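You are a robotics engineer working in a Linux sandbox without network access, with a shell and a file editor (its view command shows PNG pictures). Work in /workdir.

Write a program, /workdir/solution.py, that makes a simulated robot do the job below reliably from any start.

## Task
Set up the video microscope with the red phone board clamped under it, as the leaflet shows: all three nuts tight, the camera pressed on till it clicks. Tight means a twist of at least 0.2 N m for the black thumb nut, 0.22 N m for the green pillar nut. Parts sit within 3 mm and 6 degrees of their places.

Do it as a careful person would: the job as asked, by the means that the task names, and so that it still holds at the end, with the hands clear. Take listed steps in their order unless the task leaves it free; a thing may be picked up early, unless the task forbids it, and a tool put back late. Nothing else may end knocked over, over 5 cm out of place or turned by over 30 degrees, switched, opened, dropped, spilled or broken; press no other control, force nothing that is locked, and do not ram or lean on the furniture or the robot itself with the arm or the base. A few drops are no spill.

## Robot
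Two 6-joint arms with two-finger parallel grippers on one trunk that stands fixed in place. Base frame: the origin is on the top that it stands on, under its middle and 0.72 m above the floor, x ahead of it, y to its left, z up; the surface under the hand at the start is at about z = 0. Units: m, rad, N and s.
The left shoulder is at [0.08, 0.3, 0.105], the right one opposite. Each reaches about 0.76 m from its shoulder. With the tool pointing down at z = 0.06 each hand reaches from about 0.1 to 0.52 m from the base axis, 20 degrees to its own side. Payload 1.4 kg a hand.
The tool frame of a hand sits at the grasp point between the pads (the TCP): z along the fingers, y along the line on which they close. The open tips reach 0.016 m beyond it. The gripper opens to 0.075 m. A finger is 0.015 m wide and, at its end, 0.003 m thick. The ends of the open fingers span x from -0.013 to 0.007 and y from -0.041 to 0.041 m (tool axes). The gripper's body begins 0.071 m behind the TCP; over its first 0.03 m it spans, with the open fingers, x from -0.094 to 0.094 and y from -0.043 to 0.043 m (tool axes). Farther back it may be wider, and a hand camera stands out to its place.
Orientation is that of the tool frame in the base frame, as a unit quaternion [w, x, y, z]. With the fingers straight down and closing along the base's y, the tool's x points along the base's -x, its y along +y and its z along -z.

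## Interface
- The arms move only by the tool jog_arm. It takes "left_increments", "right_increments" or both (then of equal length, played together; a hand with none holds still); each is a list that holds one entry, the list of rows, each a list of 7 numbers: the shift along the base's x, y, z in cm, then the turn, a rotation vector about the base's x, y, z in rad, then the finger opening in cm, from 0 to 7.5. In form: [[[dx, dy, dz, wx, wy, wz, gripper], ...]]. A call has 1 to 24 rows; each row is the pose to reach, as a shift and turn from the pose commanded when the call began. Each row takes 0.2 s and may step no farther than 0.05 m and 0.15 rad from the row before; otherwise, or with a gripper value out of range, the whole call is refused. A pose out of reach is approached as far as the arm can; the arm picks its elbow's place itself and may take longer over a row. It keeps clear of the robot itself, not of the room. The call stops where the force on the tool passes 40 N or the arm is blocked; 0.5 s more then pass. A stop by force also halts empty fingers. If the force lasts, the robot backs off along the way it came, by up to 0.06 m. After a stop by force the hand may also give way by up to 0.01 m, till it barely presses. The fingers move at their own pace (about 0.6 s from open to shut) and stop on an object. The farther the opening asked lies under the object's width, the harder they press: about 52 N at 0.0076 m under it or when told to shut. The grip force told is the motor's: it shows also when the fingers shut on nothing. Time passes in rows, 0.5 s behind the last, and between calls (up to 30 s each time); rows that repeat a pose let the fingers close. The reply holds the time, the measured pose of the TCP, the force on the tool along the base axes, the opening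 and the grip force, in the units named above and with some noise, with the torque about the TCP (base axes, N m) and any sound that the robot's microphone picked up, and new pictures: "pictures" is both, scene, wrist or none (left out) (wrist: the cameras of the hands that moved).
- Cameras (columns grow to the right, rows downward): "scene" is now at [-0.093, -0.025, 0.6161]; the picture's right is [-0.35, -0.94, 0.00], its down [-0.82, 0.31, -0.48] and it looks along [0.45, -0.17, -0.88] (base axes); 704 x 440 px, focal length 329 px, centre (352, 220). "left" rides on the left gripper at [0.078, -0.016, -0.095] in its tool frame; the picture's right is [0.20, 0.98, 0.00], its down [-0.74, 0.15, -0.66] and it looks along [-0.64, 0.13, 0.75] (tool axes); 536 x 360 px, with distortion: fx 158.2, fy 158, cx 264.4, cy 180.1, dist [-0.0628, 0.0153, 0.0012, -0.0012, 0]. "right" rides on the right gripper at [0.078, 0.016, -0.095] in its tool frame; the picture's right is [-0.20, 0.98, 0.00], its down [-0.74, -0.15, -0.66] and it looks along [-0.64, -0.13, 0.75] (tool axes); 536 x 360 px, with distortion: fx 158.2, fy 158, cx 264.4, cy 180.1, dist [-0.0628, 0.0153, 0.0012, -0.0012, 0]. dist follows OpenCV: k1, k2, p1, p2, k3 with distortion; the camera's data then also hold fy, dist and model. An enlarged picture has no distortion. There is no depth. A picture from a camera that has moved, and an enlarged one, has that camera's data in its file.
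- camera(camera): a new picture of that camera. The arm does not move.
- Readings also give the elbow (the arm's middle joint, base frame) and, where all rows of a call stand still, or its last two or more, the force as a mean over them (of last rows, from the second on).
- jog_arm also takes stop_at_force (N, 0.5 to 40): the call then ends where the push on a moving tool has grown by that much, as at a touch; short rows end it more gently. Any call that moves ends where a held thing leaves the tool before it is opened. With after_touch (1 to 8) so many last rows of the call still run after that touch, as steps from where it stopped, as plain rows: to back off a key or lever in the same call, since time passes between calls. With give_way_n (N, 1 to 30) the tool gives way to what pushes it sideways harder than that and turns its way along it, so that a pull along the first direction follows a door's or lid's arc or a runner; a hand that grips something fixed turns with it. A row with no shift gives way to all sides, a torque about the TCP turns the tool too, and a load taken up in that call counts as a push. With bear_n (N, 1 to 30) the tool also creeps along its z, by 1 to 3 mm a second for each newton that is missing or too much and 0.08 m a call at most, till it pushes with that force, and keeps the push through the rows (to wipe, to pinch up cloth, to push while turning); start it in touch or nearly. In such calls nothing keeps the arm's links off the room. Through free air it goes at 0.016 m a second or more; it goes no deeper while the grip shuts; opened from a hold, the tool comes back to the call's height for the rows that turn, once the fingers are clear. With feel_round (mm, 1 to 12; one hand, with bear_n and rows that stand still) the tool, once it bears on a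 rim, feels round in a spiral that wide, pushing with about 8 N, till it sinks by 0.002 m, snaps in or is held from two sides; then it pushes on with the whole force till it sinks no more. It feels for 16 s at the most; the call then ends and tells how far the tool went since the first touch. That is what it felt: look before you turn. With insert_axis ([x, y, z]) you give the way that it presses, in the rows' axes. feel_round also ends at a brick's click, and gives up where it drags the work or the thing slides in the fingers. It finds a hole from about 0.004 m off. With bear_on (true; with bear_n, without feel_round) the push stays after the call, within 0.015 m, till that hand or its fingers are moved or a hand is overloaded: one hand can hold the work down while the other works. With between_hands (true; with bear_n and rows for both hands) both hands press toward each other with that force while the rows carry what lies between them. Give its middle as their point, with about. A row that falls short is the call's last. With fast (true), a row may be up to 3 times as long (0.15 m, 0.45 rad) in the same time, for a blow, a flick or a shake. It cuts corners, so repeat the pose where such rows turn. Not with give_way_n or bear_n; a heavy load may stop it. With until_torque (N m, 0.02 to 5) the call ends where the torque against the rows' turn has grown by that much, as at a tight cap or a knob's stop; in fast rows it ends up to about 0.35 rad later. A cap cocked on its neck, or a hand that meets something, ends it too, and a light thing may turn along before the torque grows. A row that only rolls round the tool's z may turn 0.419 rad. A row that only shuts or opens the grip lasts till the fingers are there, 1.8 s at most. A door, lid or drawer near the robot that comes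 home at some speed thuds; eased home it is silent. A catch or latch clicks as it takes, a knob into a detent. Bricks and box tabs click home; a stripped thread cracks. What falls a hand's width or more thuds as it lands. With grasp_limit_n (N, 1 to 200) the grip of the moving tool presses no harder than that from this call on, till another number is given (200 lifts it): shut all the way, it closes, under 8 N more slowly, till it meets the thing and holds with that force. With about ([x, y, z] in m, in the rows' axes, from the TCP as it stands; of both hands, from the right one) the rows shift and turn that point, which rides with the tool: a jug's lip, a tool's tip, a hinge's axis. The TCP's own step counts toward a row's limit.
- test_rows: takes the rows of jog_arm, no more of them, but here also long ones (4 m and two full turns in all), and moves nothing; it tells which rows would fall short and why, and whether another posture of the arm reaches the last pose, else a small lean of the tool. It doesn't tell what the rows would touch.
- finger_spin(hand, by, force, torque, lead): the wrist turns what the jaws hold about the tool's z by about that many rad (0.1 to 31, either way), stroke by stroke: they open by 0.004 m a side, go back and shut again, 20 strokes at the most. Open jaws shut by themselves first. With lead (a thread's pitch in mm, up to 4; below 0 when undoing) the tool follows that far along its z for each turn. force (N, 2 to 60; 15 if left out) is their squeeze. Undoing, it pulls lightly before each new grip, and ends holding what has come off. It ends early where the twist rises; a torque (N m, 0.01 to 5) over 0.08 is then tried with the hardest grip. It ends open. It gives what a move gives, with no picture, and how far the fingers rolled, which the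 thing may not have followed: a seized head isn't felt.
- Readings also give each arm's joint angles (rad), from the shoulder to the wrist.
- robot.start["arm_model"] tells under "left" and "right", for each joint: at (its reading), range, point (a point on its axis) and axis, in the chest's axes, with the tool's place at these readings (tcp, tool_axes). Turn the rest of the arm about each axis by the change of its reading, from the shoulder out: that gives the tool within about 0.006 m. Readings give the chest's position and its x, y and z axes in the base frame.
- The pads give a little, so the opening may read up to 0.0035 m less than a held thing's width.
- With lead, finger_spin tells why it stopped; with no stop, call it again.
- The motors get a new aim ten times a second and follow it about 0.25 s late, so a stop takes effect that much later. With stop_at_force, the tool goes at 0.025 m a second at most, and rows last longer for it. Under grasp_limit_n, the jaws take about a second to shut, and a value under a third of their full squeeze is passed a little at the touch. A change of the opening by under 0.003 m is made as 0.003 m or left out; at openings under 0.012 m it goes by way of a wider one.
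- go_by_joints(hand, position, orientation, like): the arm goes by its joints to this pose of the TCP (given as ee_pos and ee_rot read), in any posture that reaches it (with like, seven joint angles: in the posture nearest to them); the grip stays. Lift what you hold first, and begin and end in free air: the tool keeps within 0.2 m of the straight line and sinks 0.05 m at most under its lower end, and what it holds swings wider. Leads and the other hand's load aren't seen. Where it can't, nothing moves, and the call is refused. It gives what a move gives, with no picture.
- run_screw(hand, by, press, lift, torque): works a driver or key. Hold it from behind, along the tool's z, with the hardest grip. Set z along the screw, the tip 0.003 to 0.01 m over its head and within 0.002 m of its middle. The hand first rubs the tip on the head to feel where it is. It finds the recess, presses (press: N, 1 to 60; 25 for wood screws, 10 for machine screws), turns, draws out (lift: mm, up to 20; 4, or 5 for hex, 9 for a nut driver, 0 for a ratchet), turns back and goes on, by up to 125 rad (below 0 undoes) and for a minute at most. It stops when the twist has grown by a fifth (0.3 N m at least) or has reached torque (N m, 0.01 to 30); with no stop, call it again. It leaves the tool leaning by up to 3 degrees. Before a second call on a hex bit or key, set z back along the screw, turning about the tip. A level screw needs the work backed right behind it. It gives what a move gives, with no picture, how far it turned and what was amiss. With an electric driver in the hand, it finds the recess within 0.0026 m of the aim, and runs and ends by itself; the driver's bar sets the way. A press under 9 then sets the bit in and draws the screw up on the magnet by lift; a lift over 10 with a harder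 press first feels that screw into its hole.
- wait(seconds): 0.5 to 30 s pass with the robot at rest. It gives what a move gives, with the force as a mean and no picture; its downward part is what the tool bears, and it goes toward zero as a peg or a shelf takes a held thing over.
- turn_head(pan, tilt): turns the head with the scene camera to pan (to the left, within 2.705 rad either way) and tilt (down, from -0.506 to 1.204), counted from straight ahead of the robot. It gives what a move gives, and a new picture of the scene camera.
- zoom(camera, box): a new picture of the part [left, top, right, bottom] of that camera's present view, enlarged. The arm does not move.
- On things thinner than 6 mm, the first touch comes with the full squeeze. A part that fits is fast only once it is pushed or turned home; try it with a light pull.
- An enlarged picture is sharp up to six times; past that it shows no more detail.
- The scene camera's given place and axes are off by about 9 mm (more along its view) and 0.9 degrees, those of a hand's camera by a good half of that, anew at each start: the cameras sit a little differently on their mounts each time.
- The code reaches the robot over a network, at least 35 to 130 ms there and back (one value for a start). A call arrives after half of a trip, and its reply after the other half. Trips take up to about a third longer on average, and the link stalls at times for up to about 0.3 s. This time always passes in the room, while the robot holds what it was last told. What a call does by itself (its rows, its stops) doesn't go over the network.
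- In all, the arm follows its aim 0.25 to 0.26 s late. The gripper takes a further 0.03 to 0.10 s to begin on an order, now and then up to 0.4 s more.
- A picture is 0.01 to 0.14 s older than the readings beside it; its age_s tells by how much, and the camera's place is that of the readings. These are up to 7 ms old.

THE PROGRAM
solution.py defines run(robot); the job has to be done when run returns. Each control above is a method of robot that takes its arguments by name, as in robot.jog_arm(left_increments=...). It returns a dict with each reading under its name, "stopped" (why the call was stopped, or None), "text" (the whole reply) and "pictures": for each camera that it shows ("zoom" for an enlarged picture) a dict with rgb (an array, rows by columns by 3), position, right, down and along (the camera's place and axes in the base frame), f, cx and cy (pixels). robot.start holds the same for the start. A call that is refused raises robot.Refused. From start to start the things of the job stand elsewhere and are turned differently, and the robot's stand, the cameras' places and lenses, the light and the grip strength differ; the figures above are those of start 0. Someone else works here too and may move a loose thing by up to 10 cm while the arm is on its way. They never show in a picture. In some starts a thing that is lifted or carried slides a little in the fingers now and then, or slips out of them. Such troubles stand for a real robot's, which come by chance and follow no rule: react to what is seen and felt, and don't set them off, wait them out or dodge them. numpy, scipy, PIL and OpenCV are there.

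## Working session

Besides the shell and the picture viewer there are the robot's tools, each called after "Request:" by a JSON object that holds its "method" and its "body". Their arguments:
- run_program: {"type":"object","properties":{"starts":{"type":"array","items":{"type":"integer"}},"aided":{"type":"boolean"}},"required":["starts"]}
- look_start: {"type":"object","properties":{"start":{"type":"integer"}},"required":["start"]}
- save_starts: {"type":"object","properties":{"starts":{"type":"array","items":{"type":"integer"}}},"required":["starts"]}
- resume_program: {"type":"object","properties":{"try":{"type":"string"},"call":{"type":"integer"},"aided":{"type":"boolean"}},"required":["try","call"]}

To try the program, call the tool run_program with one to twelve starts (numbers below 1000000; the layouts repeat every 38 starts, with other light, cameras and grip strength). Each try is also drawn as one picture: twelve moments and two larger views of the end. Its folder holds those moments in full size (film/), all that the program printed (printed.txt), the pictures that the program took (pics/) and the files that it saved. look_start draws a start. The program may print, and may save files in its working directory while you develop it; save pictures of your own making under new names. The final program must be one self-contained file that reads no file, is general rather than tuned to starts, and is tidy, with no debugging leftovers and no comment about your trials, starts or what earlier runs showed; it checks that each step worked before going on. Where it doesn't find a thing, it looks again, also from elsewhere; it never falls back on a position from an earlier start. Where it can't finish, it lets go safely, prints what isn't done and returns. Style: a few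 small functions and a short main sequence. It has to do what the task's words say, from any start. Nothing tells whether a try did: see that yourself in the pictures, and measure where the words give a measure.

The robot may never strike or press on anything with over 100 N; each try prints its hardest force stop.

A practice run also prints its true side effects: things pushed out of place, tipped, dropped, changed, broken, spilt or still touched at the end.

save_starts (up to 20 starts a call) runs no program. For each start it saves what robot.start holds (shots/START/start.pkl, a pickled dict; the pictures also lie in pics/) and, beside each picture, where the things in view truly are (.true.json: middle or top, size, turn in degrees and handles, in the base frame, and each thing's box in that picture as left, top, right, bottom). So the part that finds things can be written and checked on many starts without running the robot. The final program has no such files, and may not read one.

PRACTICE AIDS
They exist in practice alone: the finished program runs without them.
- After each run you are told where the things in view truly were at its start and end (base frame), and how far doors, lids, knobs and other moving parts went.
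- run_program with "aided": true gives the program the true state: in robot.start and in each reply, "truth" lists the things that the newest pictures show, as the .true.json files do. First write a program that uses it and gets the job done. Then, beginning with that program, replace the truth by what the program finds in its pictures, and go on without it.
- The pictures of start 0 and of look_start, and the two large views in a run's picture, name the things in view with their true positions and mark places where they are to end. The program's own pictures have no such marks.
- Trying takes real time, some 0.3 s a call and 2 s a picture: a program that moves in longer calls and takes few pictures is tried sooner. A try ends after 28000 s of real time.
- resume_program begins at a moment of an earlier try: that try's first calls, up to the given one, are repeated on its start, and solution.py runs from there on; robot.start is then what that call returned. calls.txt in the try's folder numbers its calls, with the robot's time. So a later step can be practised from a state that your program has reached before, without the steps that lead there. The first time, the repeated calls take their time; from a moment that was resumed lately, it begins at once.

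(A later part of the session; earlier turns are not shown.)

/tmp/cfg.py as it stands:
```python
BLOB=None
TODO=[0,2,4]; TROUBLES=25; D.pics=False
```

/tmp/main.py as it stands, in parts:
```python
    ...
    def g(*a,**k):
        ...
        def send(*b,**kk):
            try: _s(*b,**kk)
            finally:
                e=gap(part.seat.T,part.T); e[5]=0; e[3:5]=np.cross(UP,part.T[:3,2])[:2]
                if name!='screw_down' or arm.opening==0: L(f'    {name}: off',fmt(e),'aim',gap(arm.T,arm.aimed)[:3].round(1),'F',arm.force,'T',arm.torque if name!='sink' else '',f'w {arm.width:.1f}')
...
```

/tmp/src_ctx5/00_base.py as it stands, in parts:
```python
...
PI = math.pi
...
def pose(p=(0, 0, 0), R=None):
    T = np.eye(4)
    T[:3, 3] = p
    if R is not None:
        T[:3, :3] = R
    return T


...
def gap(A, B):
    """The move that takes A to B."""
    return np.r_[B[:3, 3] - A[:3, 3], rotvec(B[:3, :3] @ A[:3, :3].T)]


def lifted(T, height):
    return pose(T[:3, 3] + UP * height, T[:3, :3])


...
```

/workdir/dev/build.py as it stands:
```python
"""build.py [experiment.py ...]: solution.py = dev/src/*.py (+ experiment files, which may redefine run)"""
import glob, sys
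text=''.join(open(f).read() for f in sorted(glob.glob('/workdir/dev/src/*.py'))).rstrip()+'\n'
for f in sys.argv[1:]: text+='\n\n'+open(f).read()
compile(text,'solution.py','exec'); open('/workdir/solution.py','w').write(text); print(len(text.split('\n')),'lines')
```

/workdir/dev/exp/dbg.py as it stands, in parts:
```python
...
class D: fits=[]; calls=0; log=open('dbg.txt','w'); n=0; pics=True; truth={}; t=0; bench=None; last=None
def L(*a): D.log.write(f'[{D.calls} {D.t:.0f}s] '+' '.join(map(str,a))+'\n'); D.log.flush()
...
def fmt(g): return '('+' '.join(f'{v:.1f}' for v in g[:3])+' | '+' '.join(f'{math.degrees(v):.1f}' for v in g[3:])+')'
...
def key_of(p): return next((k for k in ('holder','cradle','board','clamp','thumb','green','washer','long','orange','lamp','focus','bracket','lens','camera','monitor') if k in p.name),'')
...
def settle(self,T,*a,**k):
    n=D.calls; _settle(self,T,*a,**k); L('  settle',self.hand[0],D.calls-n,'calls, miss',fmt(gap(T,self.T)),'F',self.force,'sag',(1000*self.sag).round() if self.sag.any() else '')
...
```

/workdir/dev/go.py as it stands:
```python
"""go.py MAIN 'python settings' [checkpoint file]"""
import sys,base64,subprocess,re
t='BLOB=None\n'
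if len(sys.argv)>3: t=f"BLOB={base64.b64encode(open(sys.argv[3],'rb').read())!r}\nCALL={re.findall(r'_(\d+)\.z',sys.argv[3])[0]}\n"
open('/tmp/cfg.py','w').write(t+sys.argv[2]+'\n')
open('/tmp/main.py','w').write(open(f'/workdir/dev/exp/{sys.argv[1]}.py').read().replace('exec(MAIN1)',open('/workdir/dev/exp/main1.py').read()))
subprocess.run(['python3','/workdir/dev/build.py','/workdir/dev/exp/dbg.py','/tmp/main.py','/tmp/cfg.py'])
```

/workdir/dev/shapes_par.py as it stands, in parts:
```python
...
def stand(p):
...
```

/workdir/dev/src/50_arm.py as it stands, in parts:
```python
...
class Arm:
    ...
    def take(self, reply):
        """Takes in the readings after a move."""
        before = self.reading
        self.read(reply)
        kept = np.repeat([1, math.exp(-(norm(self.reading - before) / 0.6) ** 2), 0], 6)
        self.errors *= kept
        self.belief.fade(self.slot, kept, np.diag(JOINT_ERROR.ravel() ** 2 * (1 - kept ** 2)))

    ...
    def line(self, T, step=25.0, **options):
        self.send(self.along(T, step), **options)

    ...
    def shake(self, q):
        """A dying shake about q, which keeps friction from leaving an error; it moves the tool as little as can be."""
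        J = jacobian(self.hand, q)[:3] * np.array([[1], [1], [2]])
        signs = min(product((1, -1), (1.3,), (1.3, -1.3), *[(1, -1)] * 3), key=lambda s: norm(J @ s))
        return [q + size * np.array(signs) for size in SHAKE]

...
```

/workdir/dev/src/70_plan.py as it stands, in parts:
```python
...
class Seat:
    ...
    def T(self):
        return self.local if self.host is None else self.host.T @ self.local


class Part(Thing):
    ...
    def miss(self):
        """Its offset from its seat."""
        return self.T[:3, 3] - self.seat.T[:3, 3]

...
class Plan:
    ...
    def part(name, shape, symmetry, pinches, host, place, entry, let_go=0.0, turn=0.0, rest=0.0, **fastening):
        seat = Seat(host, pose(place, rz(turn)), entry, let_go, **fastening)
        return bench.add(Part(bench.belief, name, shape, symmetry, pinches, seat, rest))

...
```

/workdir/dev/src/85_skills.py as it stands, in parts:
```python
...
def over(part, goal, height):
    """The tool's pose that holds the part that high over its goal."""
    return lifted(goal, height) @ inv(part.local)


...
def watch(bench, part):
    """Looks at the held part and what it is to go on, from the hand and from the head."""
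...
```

```bash
cd /workdir; cat dev/exp/e37.py; cat dev/exp/dbg.py; ls dev dev/cache
```

```text
exec(MAIN1)
RNG=np.random.default_rng(int(time.time()*1000)%100000)
def robot_room(bench,arm,q,opening):
    balls=arm.balls(q,opening); other=bench.arms[arm is bench.arms[0]]
    bodies=[arm.bodies(q)[-1],arm.bodies(q)[-2],MAST,*other.bodies(other.reading)[2:]]
    return min((sh.distance(apply(inv(T),balls[6:,:3]))-balls[6:,3]).min() for sh,T in bodies)
def probe(bench):
    out=[]; robot=bench.robot.r
    for arm in bench.arms:
        bench.park(arm)
    for n in range(130):
        arm=bench.arms[n%2]
        for _ in range(3000):
            p=np.array([RNG.uniform(-40,300),RNG.uniform(-520,520),RNG.uniform(14,50)]); T=pose(p,rz(RNG.uniform(-PI,PI))@ry(PI-RNG.uniform(-0.5,0.85))); q=ik(arm.hand,T)
            if q is None or min((q-Q_LOW).min(),(Q_HIGH-q).min())<0.08: continue
            r=robot_room(bench,arm,q,arm.opening)
            if not 35<r<50: continue
            g=np.zeros(3)
            for k in (0,1):
                q2=ik(arm.hand,pose(np.eye(3)[k]*3)@T); g[k]=0 if q2 is None else robot_room(bench,arm,q2,arm.opening)-r
            qs=[ik(arm.hand,pose(-unit(g)*4.5*k)@T) for k in range(15)]; up=ik(arm.hand,lifted(T,70))
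            if up is None or any(x is None or min((x-Q_LOW).min(),(Q_HIGH-x).min())<0.02 for x in qs+[up]): continue
            way=[*np.linspace(arm.aim,up,10)[1:]]
            if min(robot_room(bench,arm,x,arm.opening) for x in way)>25 and robot_room(bench,arm,qs[-1],arm.opening)<0: break
        else: continue
        begin=fk(arm.hand,arm.aim); rows=[[*map(float,gap(begin,fk(arm.hand,x))*(.1,.1,.1,1,1,1)),arm.opening/10] for x in way+qs]
        try: text=robot.test_rows(**{arm.hand+'_increments':[rows]})['text']
        except Exception as e: text='ERR '+str(e)
        out.append((arm.hand,way+qs,text,arm.opening,bench.arms[1-n%2].reading)); D.calls+=1
    pickle.dump(out,open('probe.pkl','wb')); L('PROBED',len(out))
def pattern(v,n=19):
    ph=RNG.uniform(0,2*PI); k=np.arange(n)
    kind,R,d=v
    if kind=='ros': r=R*np.sin(k*PI/2*0.8); a=ph+k*0.29; z=-d+0*k
    if kind=='spi': r=R*(1-k/n); a=ph+k*1.1; z=-d+0*k
    if kind=='out': r=R*(k+3)/(n+2); a=ph+k*1.1; z=-d+0*k
    if kind=='dab': r=R*np.sqrt((k//2+0.3)/(n/2)); a=ph+2.4*(k//2); z=np.where(k%2,-d,0.0)
    if kind=='zig': r=R*(-1.0)**k*(0.5+0.5*k/n); a=ph+k*0.37; z=-d+0*k
    return np.c_[r*np.cos(a),r*np.sin(a),z]
VARS=[('none',0,5),('ros',3,3),('ros',5,3),('ros',3,1),('spi',4,3),('out',4,2),('dab',3,6),('ros',5,6),('zig',5,3),('jnt',10,3)]
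def attempt(part,goal,level,v):
    arm=part.parent; yaw=0.015*(part.symmetry<ROUND)
    at=lambda x,y,z,w=0: arm.solve(over(part,pose((x,y,0))@goal@pose(R=rz(w)),level+z),-0.05)
    rows=[at(0,0,2),at(0,0,0)]
    if v[0]=='jnt': q=at(0,0,-v[2]); rows+=[q+v[1]/1000*RNG.choice((-1,1),6)*RNG.uniform(0.6,1.3,6) for _ in range(19)]
    elif v[0]!='none': rows+=[at(*p,yaw*math.sin(0.9*k)) for k,p in enumerate(pattern(v))]
    else: rows+=[at(0,0,-2)]
    arm.send(rows+[at(0,0,-4),at(0,0,-5.5),at(0,0,-7)])
    return part.miss[2]-level
_lower=lower
def lower(bench,part,plan):
    arm=plan.arm; level=part.seat.entry; goal=part.seat.T@plan.seat_turn
    if part.shape is BOARD: return _lower(bench,part,plan)
    def find(goal):
        for k in range(8):
            arm.settle(over(part,goal,level+4),np.array([1.2,1.2,2.0])); h=attempt(part,goal,level,VARS[(1,2,6,7)[k%4]]); L('FIRST',part.name,k,f'{h:.1f}',part.miss[:2])
            if h<-2.8: return True
    if not find(goal): raise Trouble('no way in')
    q=arm.solve(over(part,pose((*part.miss[:2],0))@goal,level-4),-0.05); arm.send(arm.shake(q)); goal=pose((*part.miss[:2],0))@goal; L('BIAS',part.name,plan_str(part,plan),part.miss)
    for m in ((1.0,2.0) if part.shape is CRADLE else (0.8,1.5,2.5) if part.shape is CLAMP else (0.8,1.5,2.5,1.5)):
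        for v in VARS:
            arm.line(lifted(arm.T,level+5-part.miss[2]),3.0)
            a=RNG.uniform(0,2*PI); g=pose((m*math.cos(a),m*math.sin(a),0))@goal
            arm.settle(over(part,g,level+4),np.array([2,2,2.0])); h=attempt(part,g,level,v)
            L('TRIAL',key_of(part),*v,m,f'{h:.1f}',f'{norm(gap(goal,part.T)[:2]):.1f}',f'{arm.force[2]:.1f}')
        arm.line(lifted(arm.T,level+5-part.miss[2]),3.0); old=part.local; watch(bench,part); L('SLID',fmt(gap(old,part.local)))
        if find(part.seat.T@plan.seat_turn): q=arm.solve(over(part,pose((*part.miss[:2],0))@part.seat.T@plan.seat_turn,level-4),-0.05); arm.send(arm.shake(q)); goal=pose((*part.miss[:2],0))@part.seat.T@plan.seat_turn; L('BIAS',part.name,'',part.miss)
        else: raise Trouble('no way in')
    if part.seat.twist: raise RuntimeError('enough')
    for h in np.arange(part.miss[2],-4,-5): attempt(part,goal,max(h,4),VARS[1]); L('DOWN',part.miss)
_cal=calibrate
def calibrate(bench): _cal(bench); probe(bench)
# ---- development instrumentation
import re, pickle, time, base64, zlib, traceback, sys
np.set_printoptions(precision=2,suppress=True,linewidth=200)
class D: fits=[]; calls=0; log=open('dbg.txt','w'); n=0; pics=True; truth={}; t=0; bench=None; last=None
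def L(*a): D.log.write(f'[{D.calls} {D.t:.0f}s] '+' '.join(map(str,a))+'\n'); D.log.flush()
class Spy:
    def __init__(s,r): s.__dict__['r']=r
    def __getattr__(s,k):
        f=getattr(s.r,k)
        if not callable(f) or k=='Refused': return f
        def g(**kw):
            o=f(**kw); D.calls+=1; D.t=o.get('time',D.t)
            if k!='zoom': D.last=o
            for t in o.get('truth',[]):
                c=1000*np.array(t['centre']); old=D.truth.setdefault(t['name'],[])
                if old and min(norm(c-u) for u in old)>12 and not any(a.held and key_of(a.held)==TRUTH.get(t['name'],[0])[0] for a in (D.bench.arms if D.bench else [])): L('MOVED',t['name'],c.round(),t['foot_top_z'])
                if not old or min(norm(c-u) for u in old)>12: old.append(c)
            if k!='zoom':
                odd=[l for l in o['text'].split('\n') if l.strip() and not re.match(r'(left|right)_(ee_pos|ee_rot|ft_force|torque|width|grasp_force|joint angles|elbow|mean force)|chest|head|time|stops so far|truth|taken|(left|right) joints allow',l)]
                if odd: L('TEXT',k,odd)
            return o
        return g
def overlay(view,items,others=()):
    im=np.clip(view.rgb,0,255).astype('u1')[:,:,::-1].copy()
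    for k,(shape,T) in enumerate(items):
        e=Edges(view,shape,T,[it for j,it in enumerate(items) if j!=k]+list(others))
        if len(e.local)==0: continue
        px,off,w=e.peaks(T,5); good=(w*np.exp(-0.5*(off/1.3)**2)).max(1)>0.3
        for u,g in zip(px,good): cv2.circle(im,(int(round(u[0])),int(round(u[1]))),1,(0,255,0) if g else (0,0,255),-1)
    return im
def fmt(g): return '('+' '.join(f'{v:.1f}' for v in g[:3])+' | '+' '.join(f'{math.degrees(v):.1f}' for v in g[3:])+')'
_locate=locate
def locate(view,shape,T,cov,others):
    f=_locate(view,shape,T,cov,others); D.fits.append((f,T,cov,others)); del D.fits[:-2]; return f
_see=Bench.see
_learn=Bench.learn
def learn(self,camera,thing,fit): D.used=fit; return _learn(self,camera,thing,fit)
Bench.learn=learn
def see(self,view,camera,thing,*a,**k):
    D.fits=[]; D.used=None
    ok=_see(self,view,camera,thing,*a,**k); far=len(D.fits)>1 and D.used is D.fits[1][0]; f,T,cov,others=D.fits[far]; D.n+=1
    if far: L(f'FAR #{D.n}',camera.name[0],thing.name,f'{D.fits[0][0].score:.2f}/{D.fits[0][0].count} -> {f.score:.2f}/{f.count}',fmt(gap(T,f.T)))
    L(f'see#{D.n} {camera.name[0]} {thing.name}: {"ok" if ok else "NO"} sc {f.score:.2f} n {f.count} moved',fmt(gap(T,f.T)),'sd',fmt(np.sqrt(np.diag(cov))),f'px/mm {view.scale(thing.middle):.1f}')
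    if ok and camera.name and thing.name!='fingers' and view.rgb.shape[1]<1000:
        nm=lambda sh: next((k for k,v in SHAPES.items() if v is sh),None) or ('fingers',sh.solids[0].corners[:,1].min()*2-6,1.5)
        with open('obs.pkl','ab') as fo: pickle.dump(dict(n=D.n,name=thing.name,shape=nm(thing.shape),cam=camera.name,jpg=cv2.imencode('.jpg',np.clip(view.rgb,0,255).astype('u1'),[1,95])[1],f=view.f,centre=view.centre,C=view.T,T=f.T,cov=cov,others=[(nm(sh),U) for sh,U in others]),fo)
    if D.pics:
        im=overlay(view,[(thing.shape,f.T)],others); cv2.putText(im,f'{D.n} {thing.name} {f.score:.2f}',(4,16),0,0.55,(255,0,255),2); cv2.imwrite(f's{D.n:04d}.jpg',im,[1,85])
    return ok
Bench.see=see
_find=Survey.find
def find(self,*a,**k):
    m,f=_find(self,*a,**k); L(f'  find merit {m:.2f}',f.T[:3,3].round() if f else None); return m,f
Survey.find=find
TRUTH={'teal board cradle':('cradle',90,(0,0)),'red phone board':('board',90,(0,0)),'gold board clamp':('clamp',-90,(0,-0.5)),'black thumb nut':('thumb',0,(0,0)),'green pillar nut':('green',0,(0,0)),
'thick silver washer':('washer',0,(0,0)),'long black spacer':('long',0,(0,0)),'short orange spacer':('orange',0,(0,0)),'white ring lamp':('lamp',90,(-48.5,0)),'grey focus arm':('focus',90,(-47,0)),
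'black monitor bracket':('bracket',90,(0,-64)),'black zoom lens':('lens',0,(0,0)),'blue microscope camera':('camera',0,(0,0)),'small white monitor':('monitor',90,(0,0))}
def truth_pose(t):
    n,dy,m=TRUTH[t['name']]; R=rz(math.radians(t['yaw']+dy)); p=1000*np.array(t['centre'],float); p[2]=1000*t['foot_top_z'][0]
    return n,pose(p-R@[m[0],m[1],0],R)
def key_of(p): return next((k for k in ('holder','cradle','board','clamp','thumb','green','washer','long','orange','lamp','focus','bracket','lens','camera','monitor') if k in p.name),'')
def compare(bench,things):
    tr=[truth_pose(t) for t in bench.robot.camera(camera='scene').get('truth',[]) if t['name'] in TRUTH]
    for p in things:
        c=[T for n,T in tr if n==key_of(p)]
        if c:
            T=min(c,key=lambda T:norm(T[:3,3]-p.T[:3,3])); e=gap(T,p.T); s=2*PI/p.symmetry; e[5]=(yaw_of(p.T)-yaw_of(T)+s/2)%s-s/2; e[3:5]=0
            L('TRUTH',p.name,'at',T[:3,3].round(),'err',fmt(e))
SHAPES={k:v for k,v in globals().items() if isinstance(v,Shape)}
def save(name,state):
    import io
    class P(pickle.Pickler):
        def persistent_id(s,o):
            if isinstance(o,Spy): return 'robot'
            if isinstance(o,Shape): return next((k for k,v in SHAPES.items() if v is o),'STAND')
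            if isinstance(o,dict) and hasattr(o.get('rgb'),'shape'): return ('lens',{k:(v if k!='rgb' else v.shape) for k,v in o.items()})
            if isinstance(o,Survey): return ('none',)
            if isinstance(o,Clutter): return ('clutter',o.height.astype('u1'))
            if type(o).__module__==Bench.__module__ and False: return None
            if isinstance(o,type) and o.__module__==Bench.__module__: return ('class',o.__name__)
    f=io.BytesIO(); P(f,2).dump(state); open(f'ck_{name}_{D.calls}.z','wb').write(zlib.compress(f.getvalue())); L('CHECKPOINT',name,D.calls)
def restore(robot,blob):
    import io
    cache={}
    class U(pickle.Unpickler):
        def persistent_load(s,i):
            if i=='robot': return robot
            if isinstance(i,str): return SHAPES[i]
            if i[0]=='none': return None
            if i[0]=='class': return globals()[i[1]]
            if i[0]=='lens': return dict(i[1],rgb=np.zeros(i[1]['rgb'],'u1'))
            c=Clutter.__new__(Clutter); c.set_heights(i[1].astype(int)); return c
    bench,stand,parts=U(io.BytesIO(zlib.decompress(base64.b64decode(blob)))).load()
    class B:
        belief=Belief(); things=[]
        def add(s,t): s.things.append(t); return t
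    b=B(); b.stand=b.add(Thing(b.belief,'stand',STAND)); bench.stand=stand
    for t in bench.things: t.__dict__.setdefault('seated',False)
    for p,n in zip(parts,kit(b)):
        host=p.seat.host; p.pinches=n.pinches; p.plan=None; p.failed=[]; p.seat=replace(n.seat,host=host)
        for k,v in n.__dict__.items(): p.__dict__.setdefault(k,v)
    bench.surveys=[]; keep=bench.clutter; Clutter.__init__=lambda s,_: s.set_heights(keep.height)
    return bench,stand,parts
def errs(bench):
    for a in bench.arms: L(a.hand,'joint err mrad',(a.errors[:6]*1000).round(),'sd',(1000*np.sqrt(np.diag(bench.belief.P)[a.slot][:6])).round(),'cam',a.camera.local[:3,3])
    L('head',fmt(gap(np.eye(4),bench.head.local)))

_read=Arm.read
def read(s,r):
    _read(s,r); s.force=np.array(r.get(s.hand+'_mean force',r[s.hand+'_ft_force'])); s.torque=np.array(r[s.hand+'_torque']); s.squeeze=r[s.hand+'_grasp_force']
Arm.read=read
_settle=Arm.settle
def settle(self,T,*a,**k):
    n=D.calls; _settle(self,T,*a,**k); L('  settle',self.hand[0],D.calls-n,'calls, miss',fmt(gap(T,self.T)),'F',self.force,'sag',(1000*self.sag).round() if self.sag.any() else '')
Arm.settle=settle
_grip=Arm.grip
def grip(self,*a,**k):
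    _grip(self,*a,**k); L('  grip',a,f'width {self.width:.1f} squeeze {self.squeeze}')
Arm.grip=grip
def plan_str(part,pl): return f"{pl.arm.hand} pinch {part.pinches.index(pl.pinch)} tilt {math.degrees(math.asin(-pl.grasp[2,0])):.0f} drop {pl.drop:.0f} sweep {math.degrees(pl.sweep):.0f} cost {pl.cost:.1f}"
def snap(bench,name,pts,cam=None):
    v=(cam or bench.head).zoom(pts,15); cv2.imwrite(name+'.jpg',np.clip(v.rgb,0,255).astype('u1')[:,:,::-1])
_Survey=Survey.__init__; VIEWS=[]
def _init(s,camera,view,bodies):
    _Survey(s,camera,view,bodies); b=D.bench
    if b is None or not hasattr(b.robot,'camera'): return
    VIEWS.append(dict(cam=camera.name,rgb=cv2.imencode('.jpg',np.clip(view.rgb,0,255).astype('u1')[:,:,::-1],[1,97])[1],f=view.f,centre=view.centre,T=view.told,q=[a.q for a in b.arms],truth=b.robot.camera(camera=camera.name).get('truth',[])))
    pickle.dump(VIEWS,open('views.pkl','wb'))
Survey.__init__=_init
L('WALL',time.strftime('%H:%M:%S'))
dev:
build.py
cache
ck.py
ed.py
exp
go.py
kin0.py
lib.py
log.sh
mock.py
mont.py
shapes_par.py
src
stand_fit.pkl
stands.json
sum.py
t_find.py
t_fing.py
t_fing2.py
t_kin.py
t_parts.py
t_plan.py
t_refit.py
t_stand.py
t_stands.py
t_why.py
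truth.py
util.py

dev/cache:
1.z
10.z
2.z
3.z
4.z
5.z
6.z
7.z
8.z
9.z
```

```bash
cd /workdir; export OMP_NUM_THREADS=1; cat dev/t_find.py | head -40; cp -r dev/src /tmp/src_ctx7; (for n in 0 11 12 13 14; do python3 dev/t_plan.py $n; done > /tmp/p0.txt 2>&1 &) ; sleep 20;  (for n in 15 16 17 18 19; do python3 dev/t_plan.py $n; done > /tmp/p1.txt 2>&1 &) ; sleep 400; cat /tmp/p0.txt /tmp/p1.txt
```

```text
# offline survey on saved views: t_find.py runs/X ...
exec(open('/workdir/dev/lib.py').read())
os.chdir('/tmp'); exec(open('/workdir/dev/exp/dbg.py').read()); os.chdir('/workdir'); D.pics=False
import resource
class Rob: pass
def offline(run):
    o=pickle.load(open(run+'/views.pkl','rb')); truth=sum((v['truth'] for v in o),[]); o=[v for v in o if v.get('cam','scene')=='scene'][:2]
    r=Rob(); r.start=pickle.load(open('/workdir/shots/0/start.pkl','rb')); b=Bench(r); parts=kit(b); views=iter(o)
    for a,q in zip(b.arms,o[0]['q']): a.reading=a.aim=q
    def mosaic(pan,pts,*a):
        v=next(views); T=v['T']
        V=View(dict(rgb=cv2.imdecode(v['rgb'],1)[:,:,::-1].copy(),f=v['f'],cx=v['centre'][0]+.5,cy=v['centre'][1]+.5,position=T[:3,3]/1000,right=T[:3,0],down=T[:3,1],along=T[:3,2])); b.head.recall(V); return V
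    b.head.mosaic=mosaic
    return b,parts,[truth_pose(t) for t in truth if t['name'] in TRUTH]
def surveys_of(b): return [Survey(b.head,b.head.mosaic(0,0),b.robot_bodies()) for _ in range(2)]
if __name__=='__main__':
  for run in sys.argv[1:]:
    b,parts,truth=offline(run); out=[]; t0=time.time(); merits=[]
    def find(self,*a,**k): r=_find(self,*a,**k); merits.append(r[0]); return r
    Survey.find=find
    S=surveys_of(b); NEXT=os.environ.get('NEXT')
    for thing in search_order(b) if 'search_order' in globals() else sorted(b.things, key=lambda t: (t is not b.stand, np.ptp(t.shape.solids[0].colour) < 60, -t.shape.radius)):
        merits.clear(); ok=spot(b,thing,S); thing.merit=max(merits); thing.next=0
        if NEXT and ok and not thing.name.startswith('left'): thing.next=max((b.head.recall(s.view),s.find(thing.shape,pose((0,0,thing.rest)),thing.symmetry,b.scene()+b.robot_bodies())[0])[1] for s in S)
    b.clutter=Clutter(S)
    for p in [b.stand]+parts:
        c=[T for n,T in truth if n==key_of(p)]; flag=''
        if not p.found: flag='!MISSED'
        elif c:
            T=min(c,key=lambda T:norm(T[:3,3]-p.T[:3,3])); s=2*PI/p.symmetry; e=norm(T[:3,3]-p.T[:3,3]); y=math.degrees((yaw_of(p.T)-yaw_of(T)+s/2)%s-s/2)
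            if e>28 or (abs(y)>5 and p.symmetry<9): flag=f'!BAD({e:.0f},{y:.0f})'
        elif p is not b.stand: flag='?'
        out.append(f'{(key_of(p) or "stand")[:4]} {100*p.merit:.0f}'+(f'/{100*p.next:.0f}' if p.next>0.08 else '')+flag)
    print(run[5:],f'{time.time()-t0:.0f}s {resource.getrusage(0).ru_maxrss//1000}MB',', '.join(out),flush=True)
    ims=[]
    for s in S:
        b.head.recall(s.view); im=overlay(s.view,b.scene()); im[s.robot]//=2; im[s.mat&~s.robot,0]=0; ims.append(cv2.resize(im,None,fx=.45,fy=.45,interpolation=cv2.INTER_AREA))
    h=cv2.resize(np.clip(b.clutter.height*25,0,255).astype('u1')[::-1,::-1],None,fx=3,fy=3,interpolation=0); top=np.hstack(ims); bot=np.zeros((h.shape[0],top.shape[1],3),'u1'); bot[:,:h.shape[1]]=h[...,None]
    cv2.imwrite('m.png',np.vstack([top,bot])); del S,b
0 [277. -86.] 0deg 70s rows 2629: crad r0 t20, boar l0 t30, clam l1 t30, clam r0 t20, thum l0 t0 s75, thum r0 t30 s120, long r0 t60 d24 c1.8, lamp l2 t40 c1.8, oran r0 t40 d24 c1.5, focu r0 t0 VIA, focu r0 t40, brac r1 t-30 c2.8, wash r0 t0 VIA, wash l0 t40, gree r0 t40 s105, lens r0 t40, came r0 t20, moni l0 t60
11 [276.  16.] -0deg 57s rows 2471: crad l0 t-10, boar l0 t30 c2.0, clam l0 t0, clam r0 t0, thum l0 t30 s120, long r0 t60 d24 c1.7, !no hand can take the ring lamp as it lies; trying again, oran l0 t40 d24 c1.5, focu l1 t30 c2.3, brac r0 t0 VIA, brac l1 t40, wash l0 t50 c1.9, gree r0 t40 s90, lens r0 t40, came l0 t40, moni l3 t0 VIA, moni r0 t50
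12 [276.  16.] -0deg 41s rows 2416: !no hand can take the teal cradle as it lies; trying again, boar l0 t30 c1.9, clam l0 t0, clam l0 t20 VIA, clam r0 t0, thum l0 t0 s75, thum l0 t30 s120, long r0 t60 d24 c1.8, lamp l3 t30 c2.8, oran l0 t30 d36 c1.7, focu r0 t0 VIA, focu l0 t40, !no hand can take the monitor bracket as it lies; trying agai, wash l0 t40, gree l0 t50 s120, lens r0 t40, came r0 t40, moni l3 t0 VIA, moni l0 t50
15 [278.  16.] -0deg 24s rows 2070: crad l0 t0, !no hand can take the red phone board as it lies; trying agai, !no hand can take the left gold clamp as it lies; trying agai, clam l0 t0, thum l0 t30 s120, thum l0 t10 s75, long l0 t20 VIA, long l0 t60 d24 c1.6, lamp r0 t40 d48 c1.9, oran l0 t40 d24, focu r0 t40, brac r1 t40, wash l0 t40, gree l0 t40 s90, lens r0 t40, came r0 t30, moni r0 t50
```

```bash
cd /workdir; grep -l feel_round dev/exp/* ; grep -n feel_round dev/exp/* | cut -c1-220 | head; grep -rh -i "felt\|spiral" runs/*/dbg.txt | cut -c1-330 | head -8; sleep 240; cat /tmp/p0.txt /tmp/p1.txt | cut -c1-20 
```

```text
dev/exp/e10.py
dev/exp/e32.py
dev/exp/e10.py:19:    R.rows([R.aim]*3,bear_n=10,feel_round=3); print(R.r['text'][:900])
dev/exp/e32.py:12:        r=bench.robot.jog_arm(**{arm.hand+'_increments':[[[0,0,0,0,0,0,0]]*2]},bear_n=6,feel_round=4,insert_axis=[0,0,-1]); arm.take(r)
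0 [277. -86.] 0deg 7
11 [276.  16.] -0deg
12 [276.  16.] -0deg
13 [276. -84.] -0deg
14 [276. -85.] 0deg 
15 [278.  16.] -0deg
```

```bash
cd /workdir; cat dev/exp/e32.py | cut -c1-260; ls runs | tr '\n' ' '; grep -h -i "feel" runs/010*/printed.txt runs/03[23]*/dbg.txt runs/03[23]*/calls.txt | cut -c1-420 | head -12; cat /tmp/p1.txt | tail -5; ps aux | grep t_plan | head
```

```text
exec(MAIN1)
def off(part):
    e=gap(part.seat.T,part.T); e[5]=0; e[3:5]=np.cross(UP,part.T[:3,2])[:2]; return fmt(e)
_lower=lower
def lower(bench,part,seat,turn,end):
    if not seat.click: return _lower(bench,part,seat,turn,end)
    arm=part.parent; goal=seat.T@turn
    arm.settle(over(part,goal,seat.entry+4),(1.2,1.2,2.5)); L('start',off(part),'dq',(1000*(arm.aim-arm.reading)).round(1))
    for h in np.arange(seat.entry+3,seat.entry-6,-1.5):
        arm.line(over(part,goal,h),2.5); L(f'h {h:.1f}',off(part),'dq',(1000*(arm.aim-arm.reading)).round(1),'F',arm.force)
    if gap(goal,part.T)[2]>8:
        r=bench.robot.jog_arm(**{arm.hand+'_increments':[[[0,0,0,0,0,0,0]]*2]},bear_n=6,feel_round=4,insert_axis=[0,0,-1]); arm.take(r)
        L('feel',off(part),r['text'])
        r=bench.robot.jog_arm(**{arm.hand+'_increments':[[[0,0,0,0,0,0,0]]*2]}); arm.take(r); L('after',off(part),arm.force)
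        arm.aim=arm.reading
        watch(bench,part,seat); L('seen',off(part))
001_start0 003_start0 004_start0 005_start0 006_start0 007_start0 008_start0 009_start0 010_start0 011_start0 012_start1 013_start1 014_start0 015_start0 016_start0 017_start0 018_start0 019_start0 020_start0 021_start0 022_start0 023_start0 024_start0 025_start0 026_start0 027_start0 028_start0 029_start0 030_start0 031_start0 032_start0 033_start0 033_start2 033_start3 034_start0 035_start1 035_start10 035_start2 035_start3 035_start4 035_start5 035_start6 035_start7 035_start8 035_start9 036_start0 036_start10 036_start3 036_start5 036_start6 036_start8 037_start11 037_start12 037_start13 037_start14 037_start15 037_start16 037_start17 037_start18 037_start19 15 [278.  16.] -0deg 24s rows 2070: crad l0 t0, !no hand can take the red phone board as it lies; trying agai, !no hand can take the left gold clamp as it lies; trying agai, clam l0 t0, thum l0 t30 s120, thum l0 t10 s75, long l0 t20 VIA, long l0 t60 d24 c1.6, lamp r0 t40 d48 c1.9, oran l0 t40 d24, focu r0 t40, brac r1 t40, wash l0 t40, gree l0 t40 s90, lens r0 t40, came r0 t30, moni r0 t50
16 [276. 114.] 0deg 503s rows 2285: crad l0 t0, !no hand can take the red phone board as it lies; trying agai, clam l0 t0, thum l0 t30 s120, thum l0 t0 s75, long l1 t-30 d60 c3.0, lamp l3 t30 c1.8, !no hand can take the orange spacer as it lies; trying again, focu r5 t40 c2.0, brac r1 t40 c1.7, wash l0 t20 VIA, wash r0 t40, gree l0 t30 s90 c1.7, !there is no clear way for the arm; trying again, gree l0 t50 s105, lens l0 t20, came l0 t20, moni l3 t40
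agent    32001  0.0  0.0   4320  2656 ?        S    05:12   0:00 grep t_plan
```

```bash
cd /workdir; grep -n -i -B1 -A3 "bear\|felt\|sank\|touch" runs/010_start0/printed.txt | cut -c1-500 | head -50; sed -n 10,24p dev/exp/e10.py | cut -c1-250
```

```text
    R.go(tool([130,-150,110],0.8,0.0)); R.g=0
    R.go(tool([300,-420,120],0,0.0)); 
    for z in (60,40,30,25,20,15,10,5,0,-5,-10,-20,-10,0,10,20,30,60):
        R.go(tool([300,-420,z],0,0.0)); R.rows([R.aim]*2); log.append(('press',R.aim,R.q,R.miss,R.r['right_ft_force'],R.r['right_torque']))
    for z in (40,20,10,0,-10,-20,0,20,60):
        R.go(tool([300,-420,z],0,0.6)); R.rows([R.aim]*2); log.append(('press2',R.aim,R.q,R.miss,R.r['right_ft_force'],R.r['right_torque']))
    R.go(tool([300,-420,40],0,0.0))
    R.go(tool([300,-420,0],0,0.0),stop_at_force=3); print(R.r['text'][:900])
    R.rows([R.aim]*3,bear_n=5); print(R.r['text'][:900])
    R.rows([R.aim]*3,bear_n=10,feel_round=3); print(R.r['text'][:900])
    pickle.dump(log,open('log.pkl','wb'))
```

```bash
cd /workdir; ls runs/010_start0 | head; tail -c 2500 runs/010_start0/printed.txt; tail -5 runs/010_start0/calls.txt | cut -c1-400
```

```text
calls.txt
film
film.png
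pics
printed.txt
solution.py
Traceback (most recent call last):
  File "solution.py", line 422, in run
    R.rows([q]+[q+(-1)**(i+k)*a*1e-3 for i,a in enumerate(amps) for _ in range(rep)]+[q])
    ~~~~~~^^^^^^^^^^^^^^^^^^^^^^^^^^^^^^^^^^^^^^^^^^^^^^^^^^^^^^^^^^^^^^^^^^^^^^^^^^^^^^^
  File "solution.py", line 407, in rows
    s.take(s.robot.jog_arm(**{s.hand+'_increments':[rows]},**kw)); s.aim=qs[i:i+24][-1]
           ~~~~~~~~~~~~~~~^^^^^^^^^^^^^^^^^^^^^^^^^^^^^^^^^^^^^^
Refused: row 3 steps farther than a row can; nothing moved
39 102.2 s jog_arm
40 107.2 s jog_arm
41 112.2 s jog_arm
42 117.2 s jog_arm
43 122.2 s jog_arm
```

```bash
cd /workdir; cat > dev/exp/e38.py <<'EOF'
exec(MAIN1)
RNG=np.random.default_rng(int(time.time()*1000)%100000)
def feel(bench,part,goal,level,R,N):
    arm=part.parent; t0=D.t
    arm.line(over(part,goal,level+0.5),2.0); a=part.miss.copy(); cmd=arm.aim.copy()
    r=bench.robot.jog_arm(**{arm.hand+'_increments':[[[0,0,0,0,0,0,arm.opening/10]]*2]},bear_n=N,feel_round=R,insert_axis=[0,0,-1]); arm.take(r); b=part.miss.copy(); F=arm.force; q1=arm.reading
    r=bench.robot.jog_arm(**{arm.hand+'_increments':[[[0,0,0,0,0,0,arm.opening/10]]*2]}); arm.take(r); c=part.miss.copy()
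    L('FEEL',key_of(part),R,N,'level',level,'before',a,'after',b,F,'then',c,arm.force,f'{D.t-t0:.0f}s')
    arm.aim=arm.reading
    return c[2]-level
def resync(bench,part,level):
    arm=part.parent
    arm.line(lifted(arm.T,level+8-part.miss[2]),3.0); arm.send(arm.shake(arm.target)); L('RESYNC',fmt(gap(arm.aimed,arm.T)),'dq',(1000*(arm.reading-arm.aim)).round())
    arm.aim=arm.reading; arm.sag=np.zeros(6)
_lower=lower
def lower(bench,part,plan):
    arm=plan.arm; level=part.seat.entry; goal=part.seat.T@plan.seat_turn
    for m,R,N in ((1.5,4,4),(2.5,4,8),(2.0,3,2),(0,4,4)):
        a=RNG.uniform(0,2*PI); g=pose((m*math.cos(a),m*math.sin(a),0))@goal
        arm.settle(over(part,g,level+4),np.array([2,2,2.0])); L('TRY',m,g[:2,3]-goal[:2,3]); h=feel(bench,part,g,level,R,N)
        if m==0 or part.seat.twist and part.miss[2]<7.5: break
        resync(bench,part,level); old=part.local; s=bench.stand.T; watch(bench,part); L('SLID',fmt(gap(old,part.local)),'stand',fmt(gap(s,bench.stand.T))); goal=part.seat.T@plan.seat_turn
    if not part.seat.twist and not part.seat.click:
        for h in np.arange(part.miss[2]-4,plan.drop-4,-6): arm.line(over(part,goal,h),2.5)
        L('DOWN',part.miss)
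EOF
python3 dev/go.py e38 'TODO=[0,1,2,4,6,8]; TROUBLES=3'; cat /tmp/p0.txt /tmp/p1.txt | tail -7
```

```text
2140 lines
0 [277. -86.] 0deg 70s rows 2629: crad r0 t20, boar l0 t30, clam l1 t30, clam r0 t20, thum l0 t0 s75, thum r0 t30 s120, long r0 t60 d24 c1.8, lamp l2 t40 c1.8, oran r0 t40 d24 c1.5, focu r0 t0 VIA, focu r0 t40, brac r1 t-30 c2.8, wash r0 t0 VIA, wash l0 t40, gree r0 t40 s105, lens r0 t40, came r0 t20, moni l0 t60
11 [276.  16.] -0deg 57s rows 2471: crad l0 t-10, boar l0 t30 c2.0, clam l0 t0, clam r0 t0, thum l0 t30 s120, long r0 t60 d24 c1.7, !no hand can take the ring lamp as it lies; trying again, oran l0 t40 d24 c1.5, focu l1 t30 c2.3, brac r0 t0 VIA, brac l1 t40, wash l0 t50 c1.9, gree r0 t40 s90, lens r0 t40, came l0 t40, moni l3 t0 VIA, moni r0 t50
12 [276.  16.] -0deg 41s rows 2416: !no hand can take the teal cradle as it lies; trying again, boar l0 t30 c1.9, clam l0 t0, clam l0 t20 VIA, clam r0 t0, thum l0 t0 s75, thum l0 t30 s120, long r0 t60 d24 c1.8, lamp l3 t30 c2.8, oran l0 t30 d36 c1.7, focu r0 t0 VIA, focu l0 t40, !no hand can take the monitor bracket as it lies; trying agai, wash l0 t40, gree l0 t50 s120, lens r0 t40, came r0 t40, moni l3 t0 VIA, moni l0 t50
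13 [276. -84.] -0deg 49s rows 2329: crad l0 t20, !no hand can take the red phone board as it lies; trying agai, clam l0 t10, clam l0 t20, thum l0 t0 s75, thum l0 t30 s105, long r0 t60 d24 c1.7, lamp r1 t0 VIA, lamp r5 t40 c1.6, oran r0 t40 d24 c2.2, focu r0 t40, brac r0 t30, wash l0 t40, gree r0 t30 s90 c2.2, lens l0 t40, came r0 t20, moni l0 t60
14 [276. -85.] 0deg 35s rows 2305: crad r0 t0, boar r0 t30, clam r0 t10, clam l0 t0 VIA, clam r0 t0, thum l0 t30 s120, thum l0 t40 s90, long r0 t40 d72 c2.0, lamp r0 t30 d48 c1.8, !no hand can take the orange spacer as it lies; trying again, focu r0 t40, brac r1 t40 c1.7, wash l0 t40, gree r0 t50 s105 c2.3, lens r0 t20, came r0 t40, moni l0 t60
15 [278.  16.] -0deg 24s rows 2070: crad l0 t0, !no hand can take the red phone board as it lies; trying agai, !no hand can take the left gold clamp as it lies; trying agai, clam l0 t0, thum l0 t30 s120, thum l0 t10 s75, long l0 t20 VIA, long l0 t60 d24 c1.6, lamp r0 t40 d48 c1.9, oran l0 t40 d24, focu r0 t40, brac r1 t40, wash l0 t40, gree l0 t40 s90, lens r0 t40, came r0 t30, moni r0 t50
16 [276. 114.] 0deg 503s rows 2285: crad l0 t0, !no hand can take the red phone board as it lies; trying agai, clam l0 t0, thum l0 t30 s120, thum l0 t0 s75, long l1 t-30 d60 c3.0, lamp l3 t30 c1.8, !no hand can take the orange spacer as it lies; trying again, focu r5 t40 c2.0, brac r1 t40 c1.7, wash l0 t20 VIA, wash r0 t40, gree l0 t30 s90 c1.7, !there is no clear way for the arm; trying again, gree l0 t50 s105, lens l0 t20, came l0 t20, moni l3 t40
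```

Request:
{"method": "run_program", "body": {"starts": [0,11,13], "aided": true}}

```text
start 0: the program ran to its end; ended at 389 s after 176 calls; force stops 0; side effects: none; picture: runs/038_start0/film.png
truly, at the start (base frame, m): teal board cradle middle [0.459, -0.101, 0.004], turned -153.0 degrees; red phone board middle [0.354, 0.078, 0.01], turned -87.0 degrees; gold board clamp middle [0.449, 0.059, 0.004], turned -140.0 degrees; gold board clamp middle [0.407, 0.166, 0.004], turned -5.0 degrees; long black spacer middle [0.272, 0.127, 0.028], turned 99.0 degrees; short orange spacer middle [0.06, 0.132, 0.01], turned -96.0 degrees; white ring lamp middle [0.134, -0.095, 0.011], turned 176.0 degrees; grey focus arm middle [0.205, -0.234, 0.02], turned -90.0 degrees; black zoom lens middle [0.475, -0.346, 0.043], turned -148.0 degrees; black monitor bracket middle [0.207, -0.359, 0.012], turned -4.0 degrees; thick silver washer middle [0.421, -0.223, 0.003], turned 121.0 degrees; small white monitor middle [0.532, 0.14, 0.043], turned -81.0 degrees; black thumb nut middle [0.202, 0.078, 0.008], turned -40.0 degrees; black thumb nut middle [0.11, 0.125, 0.008], turned 57.0 degrees; blue microscope camera middle [0.35, -0.321, 0.02], turned -67.0 degrees; red thumb nut middle [0.39, 0.345, 0.008], turned -90.0 degrees
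truly, at the end (base frame, m): teal board cradle middle [0.277, -0.085, 0.02], turned -90.0 degrees; red phone board middle [0.354, 0.078, 0.01], turned -87.0 degrees; gold board clamp middle [0.449, 0.059, 0.004], turned -140.0 degrees; gold board clamp middle [0.407, 0.166, 0.004], turned -5.0 degrees; long black spacer middle [0.272, 0.127, 0.028], turned 99.0 degrees; short orange spacer middle [0.06, 0.132, 0.01], turned -96.0 degrees; white ring lamp middle [0.134, -0.095, 0.011], turned 176.0 degrees; grey focus arm middle [0.205, -0.234, 0.02], turned -90.0 degrees; black zoom lens middle [0.475, -0.346, 0.043], turned -148.0 degrees; black monitor bracket middle [0.207, -0.359, 0.012], turned -4.0 degrees; thick silver washer middle [0.421, -0.223, 0.003], turned 121.0 degrees; black thumb nut middle [0.202, 0.078, 0.008], turned -40.0 degrees; black thumb nut middle [0.11, 0.125, 0.008], turned 57.0 degrees; blue microscope camera middle [0.35, -0.321, 0.02], turned -67.0 degrees; green pillar nut middle [0.217, -0.459, 0.008], turned 144.0 degrees; microscope base middle [0.302, -0.085, 0.099], turned -90.0 degrees
TROUBLES: raise RuntimeError('too many troubles')
                            ^^^^^^^^^^^^^^^^^^^^^^^^^^^^^^^^^^^^^^^
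RuntimeError: too many troubles

start 11: the program ran to its end; ended at 342 s after 189 calls; force stops 0; side effects: mi board is still touched; picture: runs/038_start11/film.png
truly, at the start (base frame, m): teal board cradle middle [0.207, 0.214, 0.004], turned 144.0 degrees; red phone board middle [0.324, 0.224, 0.01], turned -106.0 degrees; gold board clamp middle [0.381, 0.349, 0.004], turned -84.0 degrees; gold board clamp middle [0.148, 0.021, 0.004], turned -178.0 degrees; long black spacer middle [0.402, -0.131, 0.028], turned -132.0 degrees; short orange spacer middle [0.279, 0.336, 0.01], turned -103.0 degrees; white ring lamp middle [0.602, 0.09, 0.011], turned 148.0 degrees; grey focus arm middle [0.144, -0.142, 0.02], turned -43.0 degrees; black zoom lens middle [0.462, -0.048, 0.043], turned 102.0 degrees; black monitor bracket middle [0.316, -0.4, 0.012], turned 19.0 degrees; thick silver washer middle [0.168, -0.275, 0.003], turned -156.0 degrees; small white monitor middle [0.499, 0.227, 0.043], turned -99.0 degrees; black thumb nut middle [0.577, 0.28, 0.008], turned -53.0 degrees; black thumb nut middle [0.431, 0.177, 0.008], turned 42.0 degrees; blue microscope camera middle [0.473, 0.043, 0.02], turned -94.0 degrees; green pillar nut middle [0.391, -0.232, 0.008], turned -174.0 degrees
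truly, at the end (base frame, m): teal board cradle middle [0.277, 0.015, 0.02], turned 90.0 degrees; red phone board middle [0.308, 0.242, 0.034], turned -110.0 degrees; gold board clamp middle [0.381, 0.349, 0.004], turned -84.0 degrees; gold board clamp middle [0.148, 0.021, 0.004], turned -178.0 degrees; long black spacer middle [0.402, -0.131, 0.028], turned -132.0 degrees; short orange spacer middle [0.279, 0.336, 0.01], turned -103.0 degrees; white ring lamp middle [0.602, 0.09, 0.011], turned 148.0 degrees; grey focus arm middle [0.144, -0.142, 0.02], turned -43.0 degrees; black zoom lens middle [0.462, -0.048, 0.043], turned 102.0 degrees; black monitor bracket middle [0.316, -0.4, 0.012], turned 19.0 degrees; small white monitor middle [0.499, 0.227, 0.043], turned -99.0 degrees; black thumb nut middle [0.431, 0.177, 0.008], turned 42.0 degrees; blue microscope camera middle [0.473, 0.043, 0.02], turned -94.0 degrees; green pillar nut middle [0.391, -0.232, 0.008], turned -174.0 degrees; phone board rest middle [0.311, 0.23, 0.004], turned -103.0 degrees; monitor rest middle [0.499, 0.227, 0.009], turned -99.0 degrees
TROUBLES: raise RuntimeError('too many troubles')
                            ^^^^^^^^^^^^^^^^^^^^^^^^^^^^^^^^^^^^^^^
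RuntimeError: too many troubles

start 13: the program ran to its end; ended at 249 s after 120 calls; force stops 0; side effects: none; picture: runs/038_start13/film.png
truly, at the start (base frame, m): teal board cradle middle [0.562, 0.25, 0.004], turned 49.0 degrees; red phone board middle [0.338, 0.088, 0.01], turned -59.0 degrees; gold board clamp middle [0.457, 0.038, 0.004], turned 168.0 degrees; gold board clamp middle [0.486, 0.15, 0.004], turned 79.0 degrees; long black spacer middle [0.27, 0.203, 0.028], turned -8.0 degrees; short orange spacer middle [0.56, -0.056, 0.01], turned 0.0 degrees; white ring lamp middle [0.254, -0.274, 0.011], turned 126.0 degrees; grey focus arm middle [0.357, -0.391, 0.02], turned -90.0 degrees; black zoom lens middle [0.098, -0.148, 0.043], turned 4.0 degrees; black monitor bracket middle [0.201, -0.453, 0.012], turned 178.0 degrees; thick silver washer middle [0.442, -0.107, 0.003], turned -14.0 degrees; small white monitor middle [0.571, 0.051, 0.043], turned -55.0 degrees; black thumb nut middle [0.488, 0.092, 0.008], turned 83.0 degrees; black thumb nut middle [0.199, 0.252, 0.008], turned 9.0 degrees; blue microscope camera middle [0.432, -0.308, 0.02], turned -1.0 degrees; green pillar nut middle [0.426, -0.207, 0.008], turned 1.0 degrees
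truly, at the end (base frame, m): teal board cradle middle [0.277, -0.085, 0.02], turned -90.0 degrees; red phone board middle [0.338, 0.088, 0.01], turned -59.0 degrees; gold board clamp middle [0.457, 0.038, 0.004], turned 168.0 degrees; long black spacer middle [0.27, 0.203, 0.028], turned -8.0 degrees; short orange spacer middle [0.56, -0.056, 0.01], turned 0.0 degrees; white ring lamp middle [0.254, -0.274, 0.011], turned 126.0 degrees; grey focus arm middle [0.357, -0.391, 0.02], turned -90.0 degrees; black zoom lens middle [0.098, -0.148, 0.043], turned 4.0 degrees; black monitor bracket middle [0.201, -0.453, 0.012], turned 178.0 degrees; thick silver washer middle [0.442, -0.107, 0.003], turned -14.0 degrees; small white monitor middle [0.571, 0.051, 0.043], turned -55.0 degrees; black thumb nut middle [0.199, 0.252, 0.008], turned 9.0 degrees; blue microscope camera middle [0.432, -0.308, 0.02], turned -1.0 degrees; green pillar nut middle [0.426, -0.207, 0.008], turned 1.0 degrees; microscope base middle [0.302, -0.085, 0.099], turned -90.0 degrees; blue press pad middle [0.253, 0.357, 0.003], turned -92.0 degrees
TROUBLES: raise RuntimeError('too many troubles')
                            ^^^^^^^^^^^^^^^^^^^^^^^^^^^^^^^^^^^^^^^
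RuntimeError: too many troubles
```

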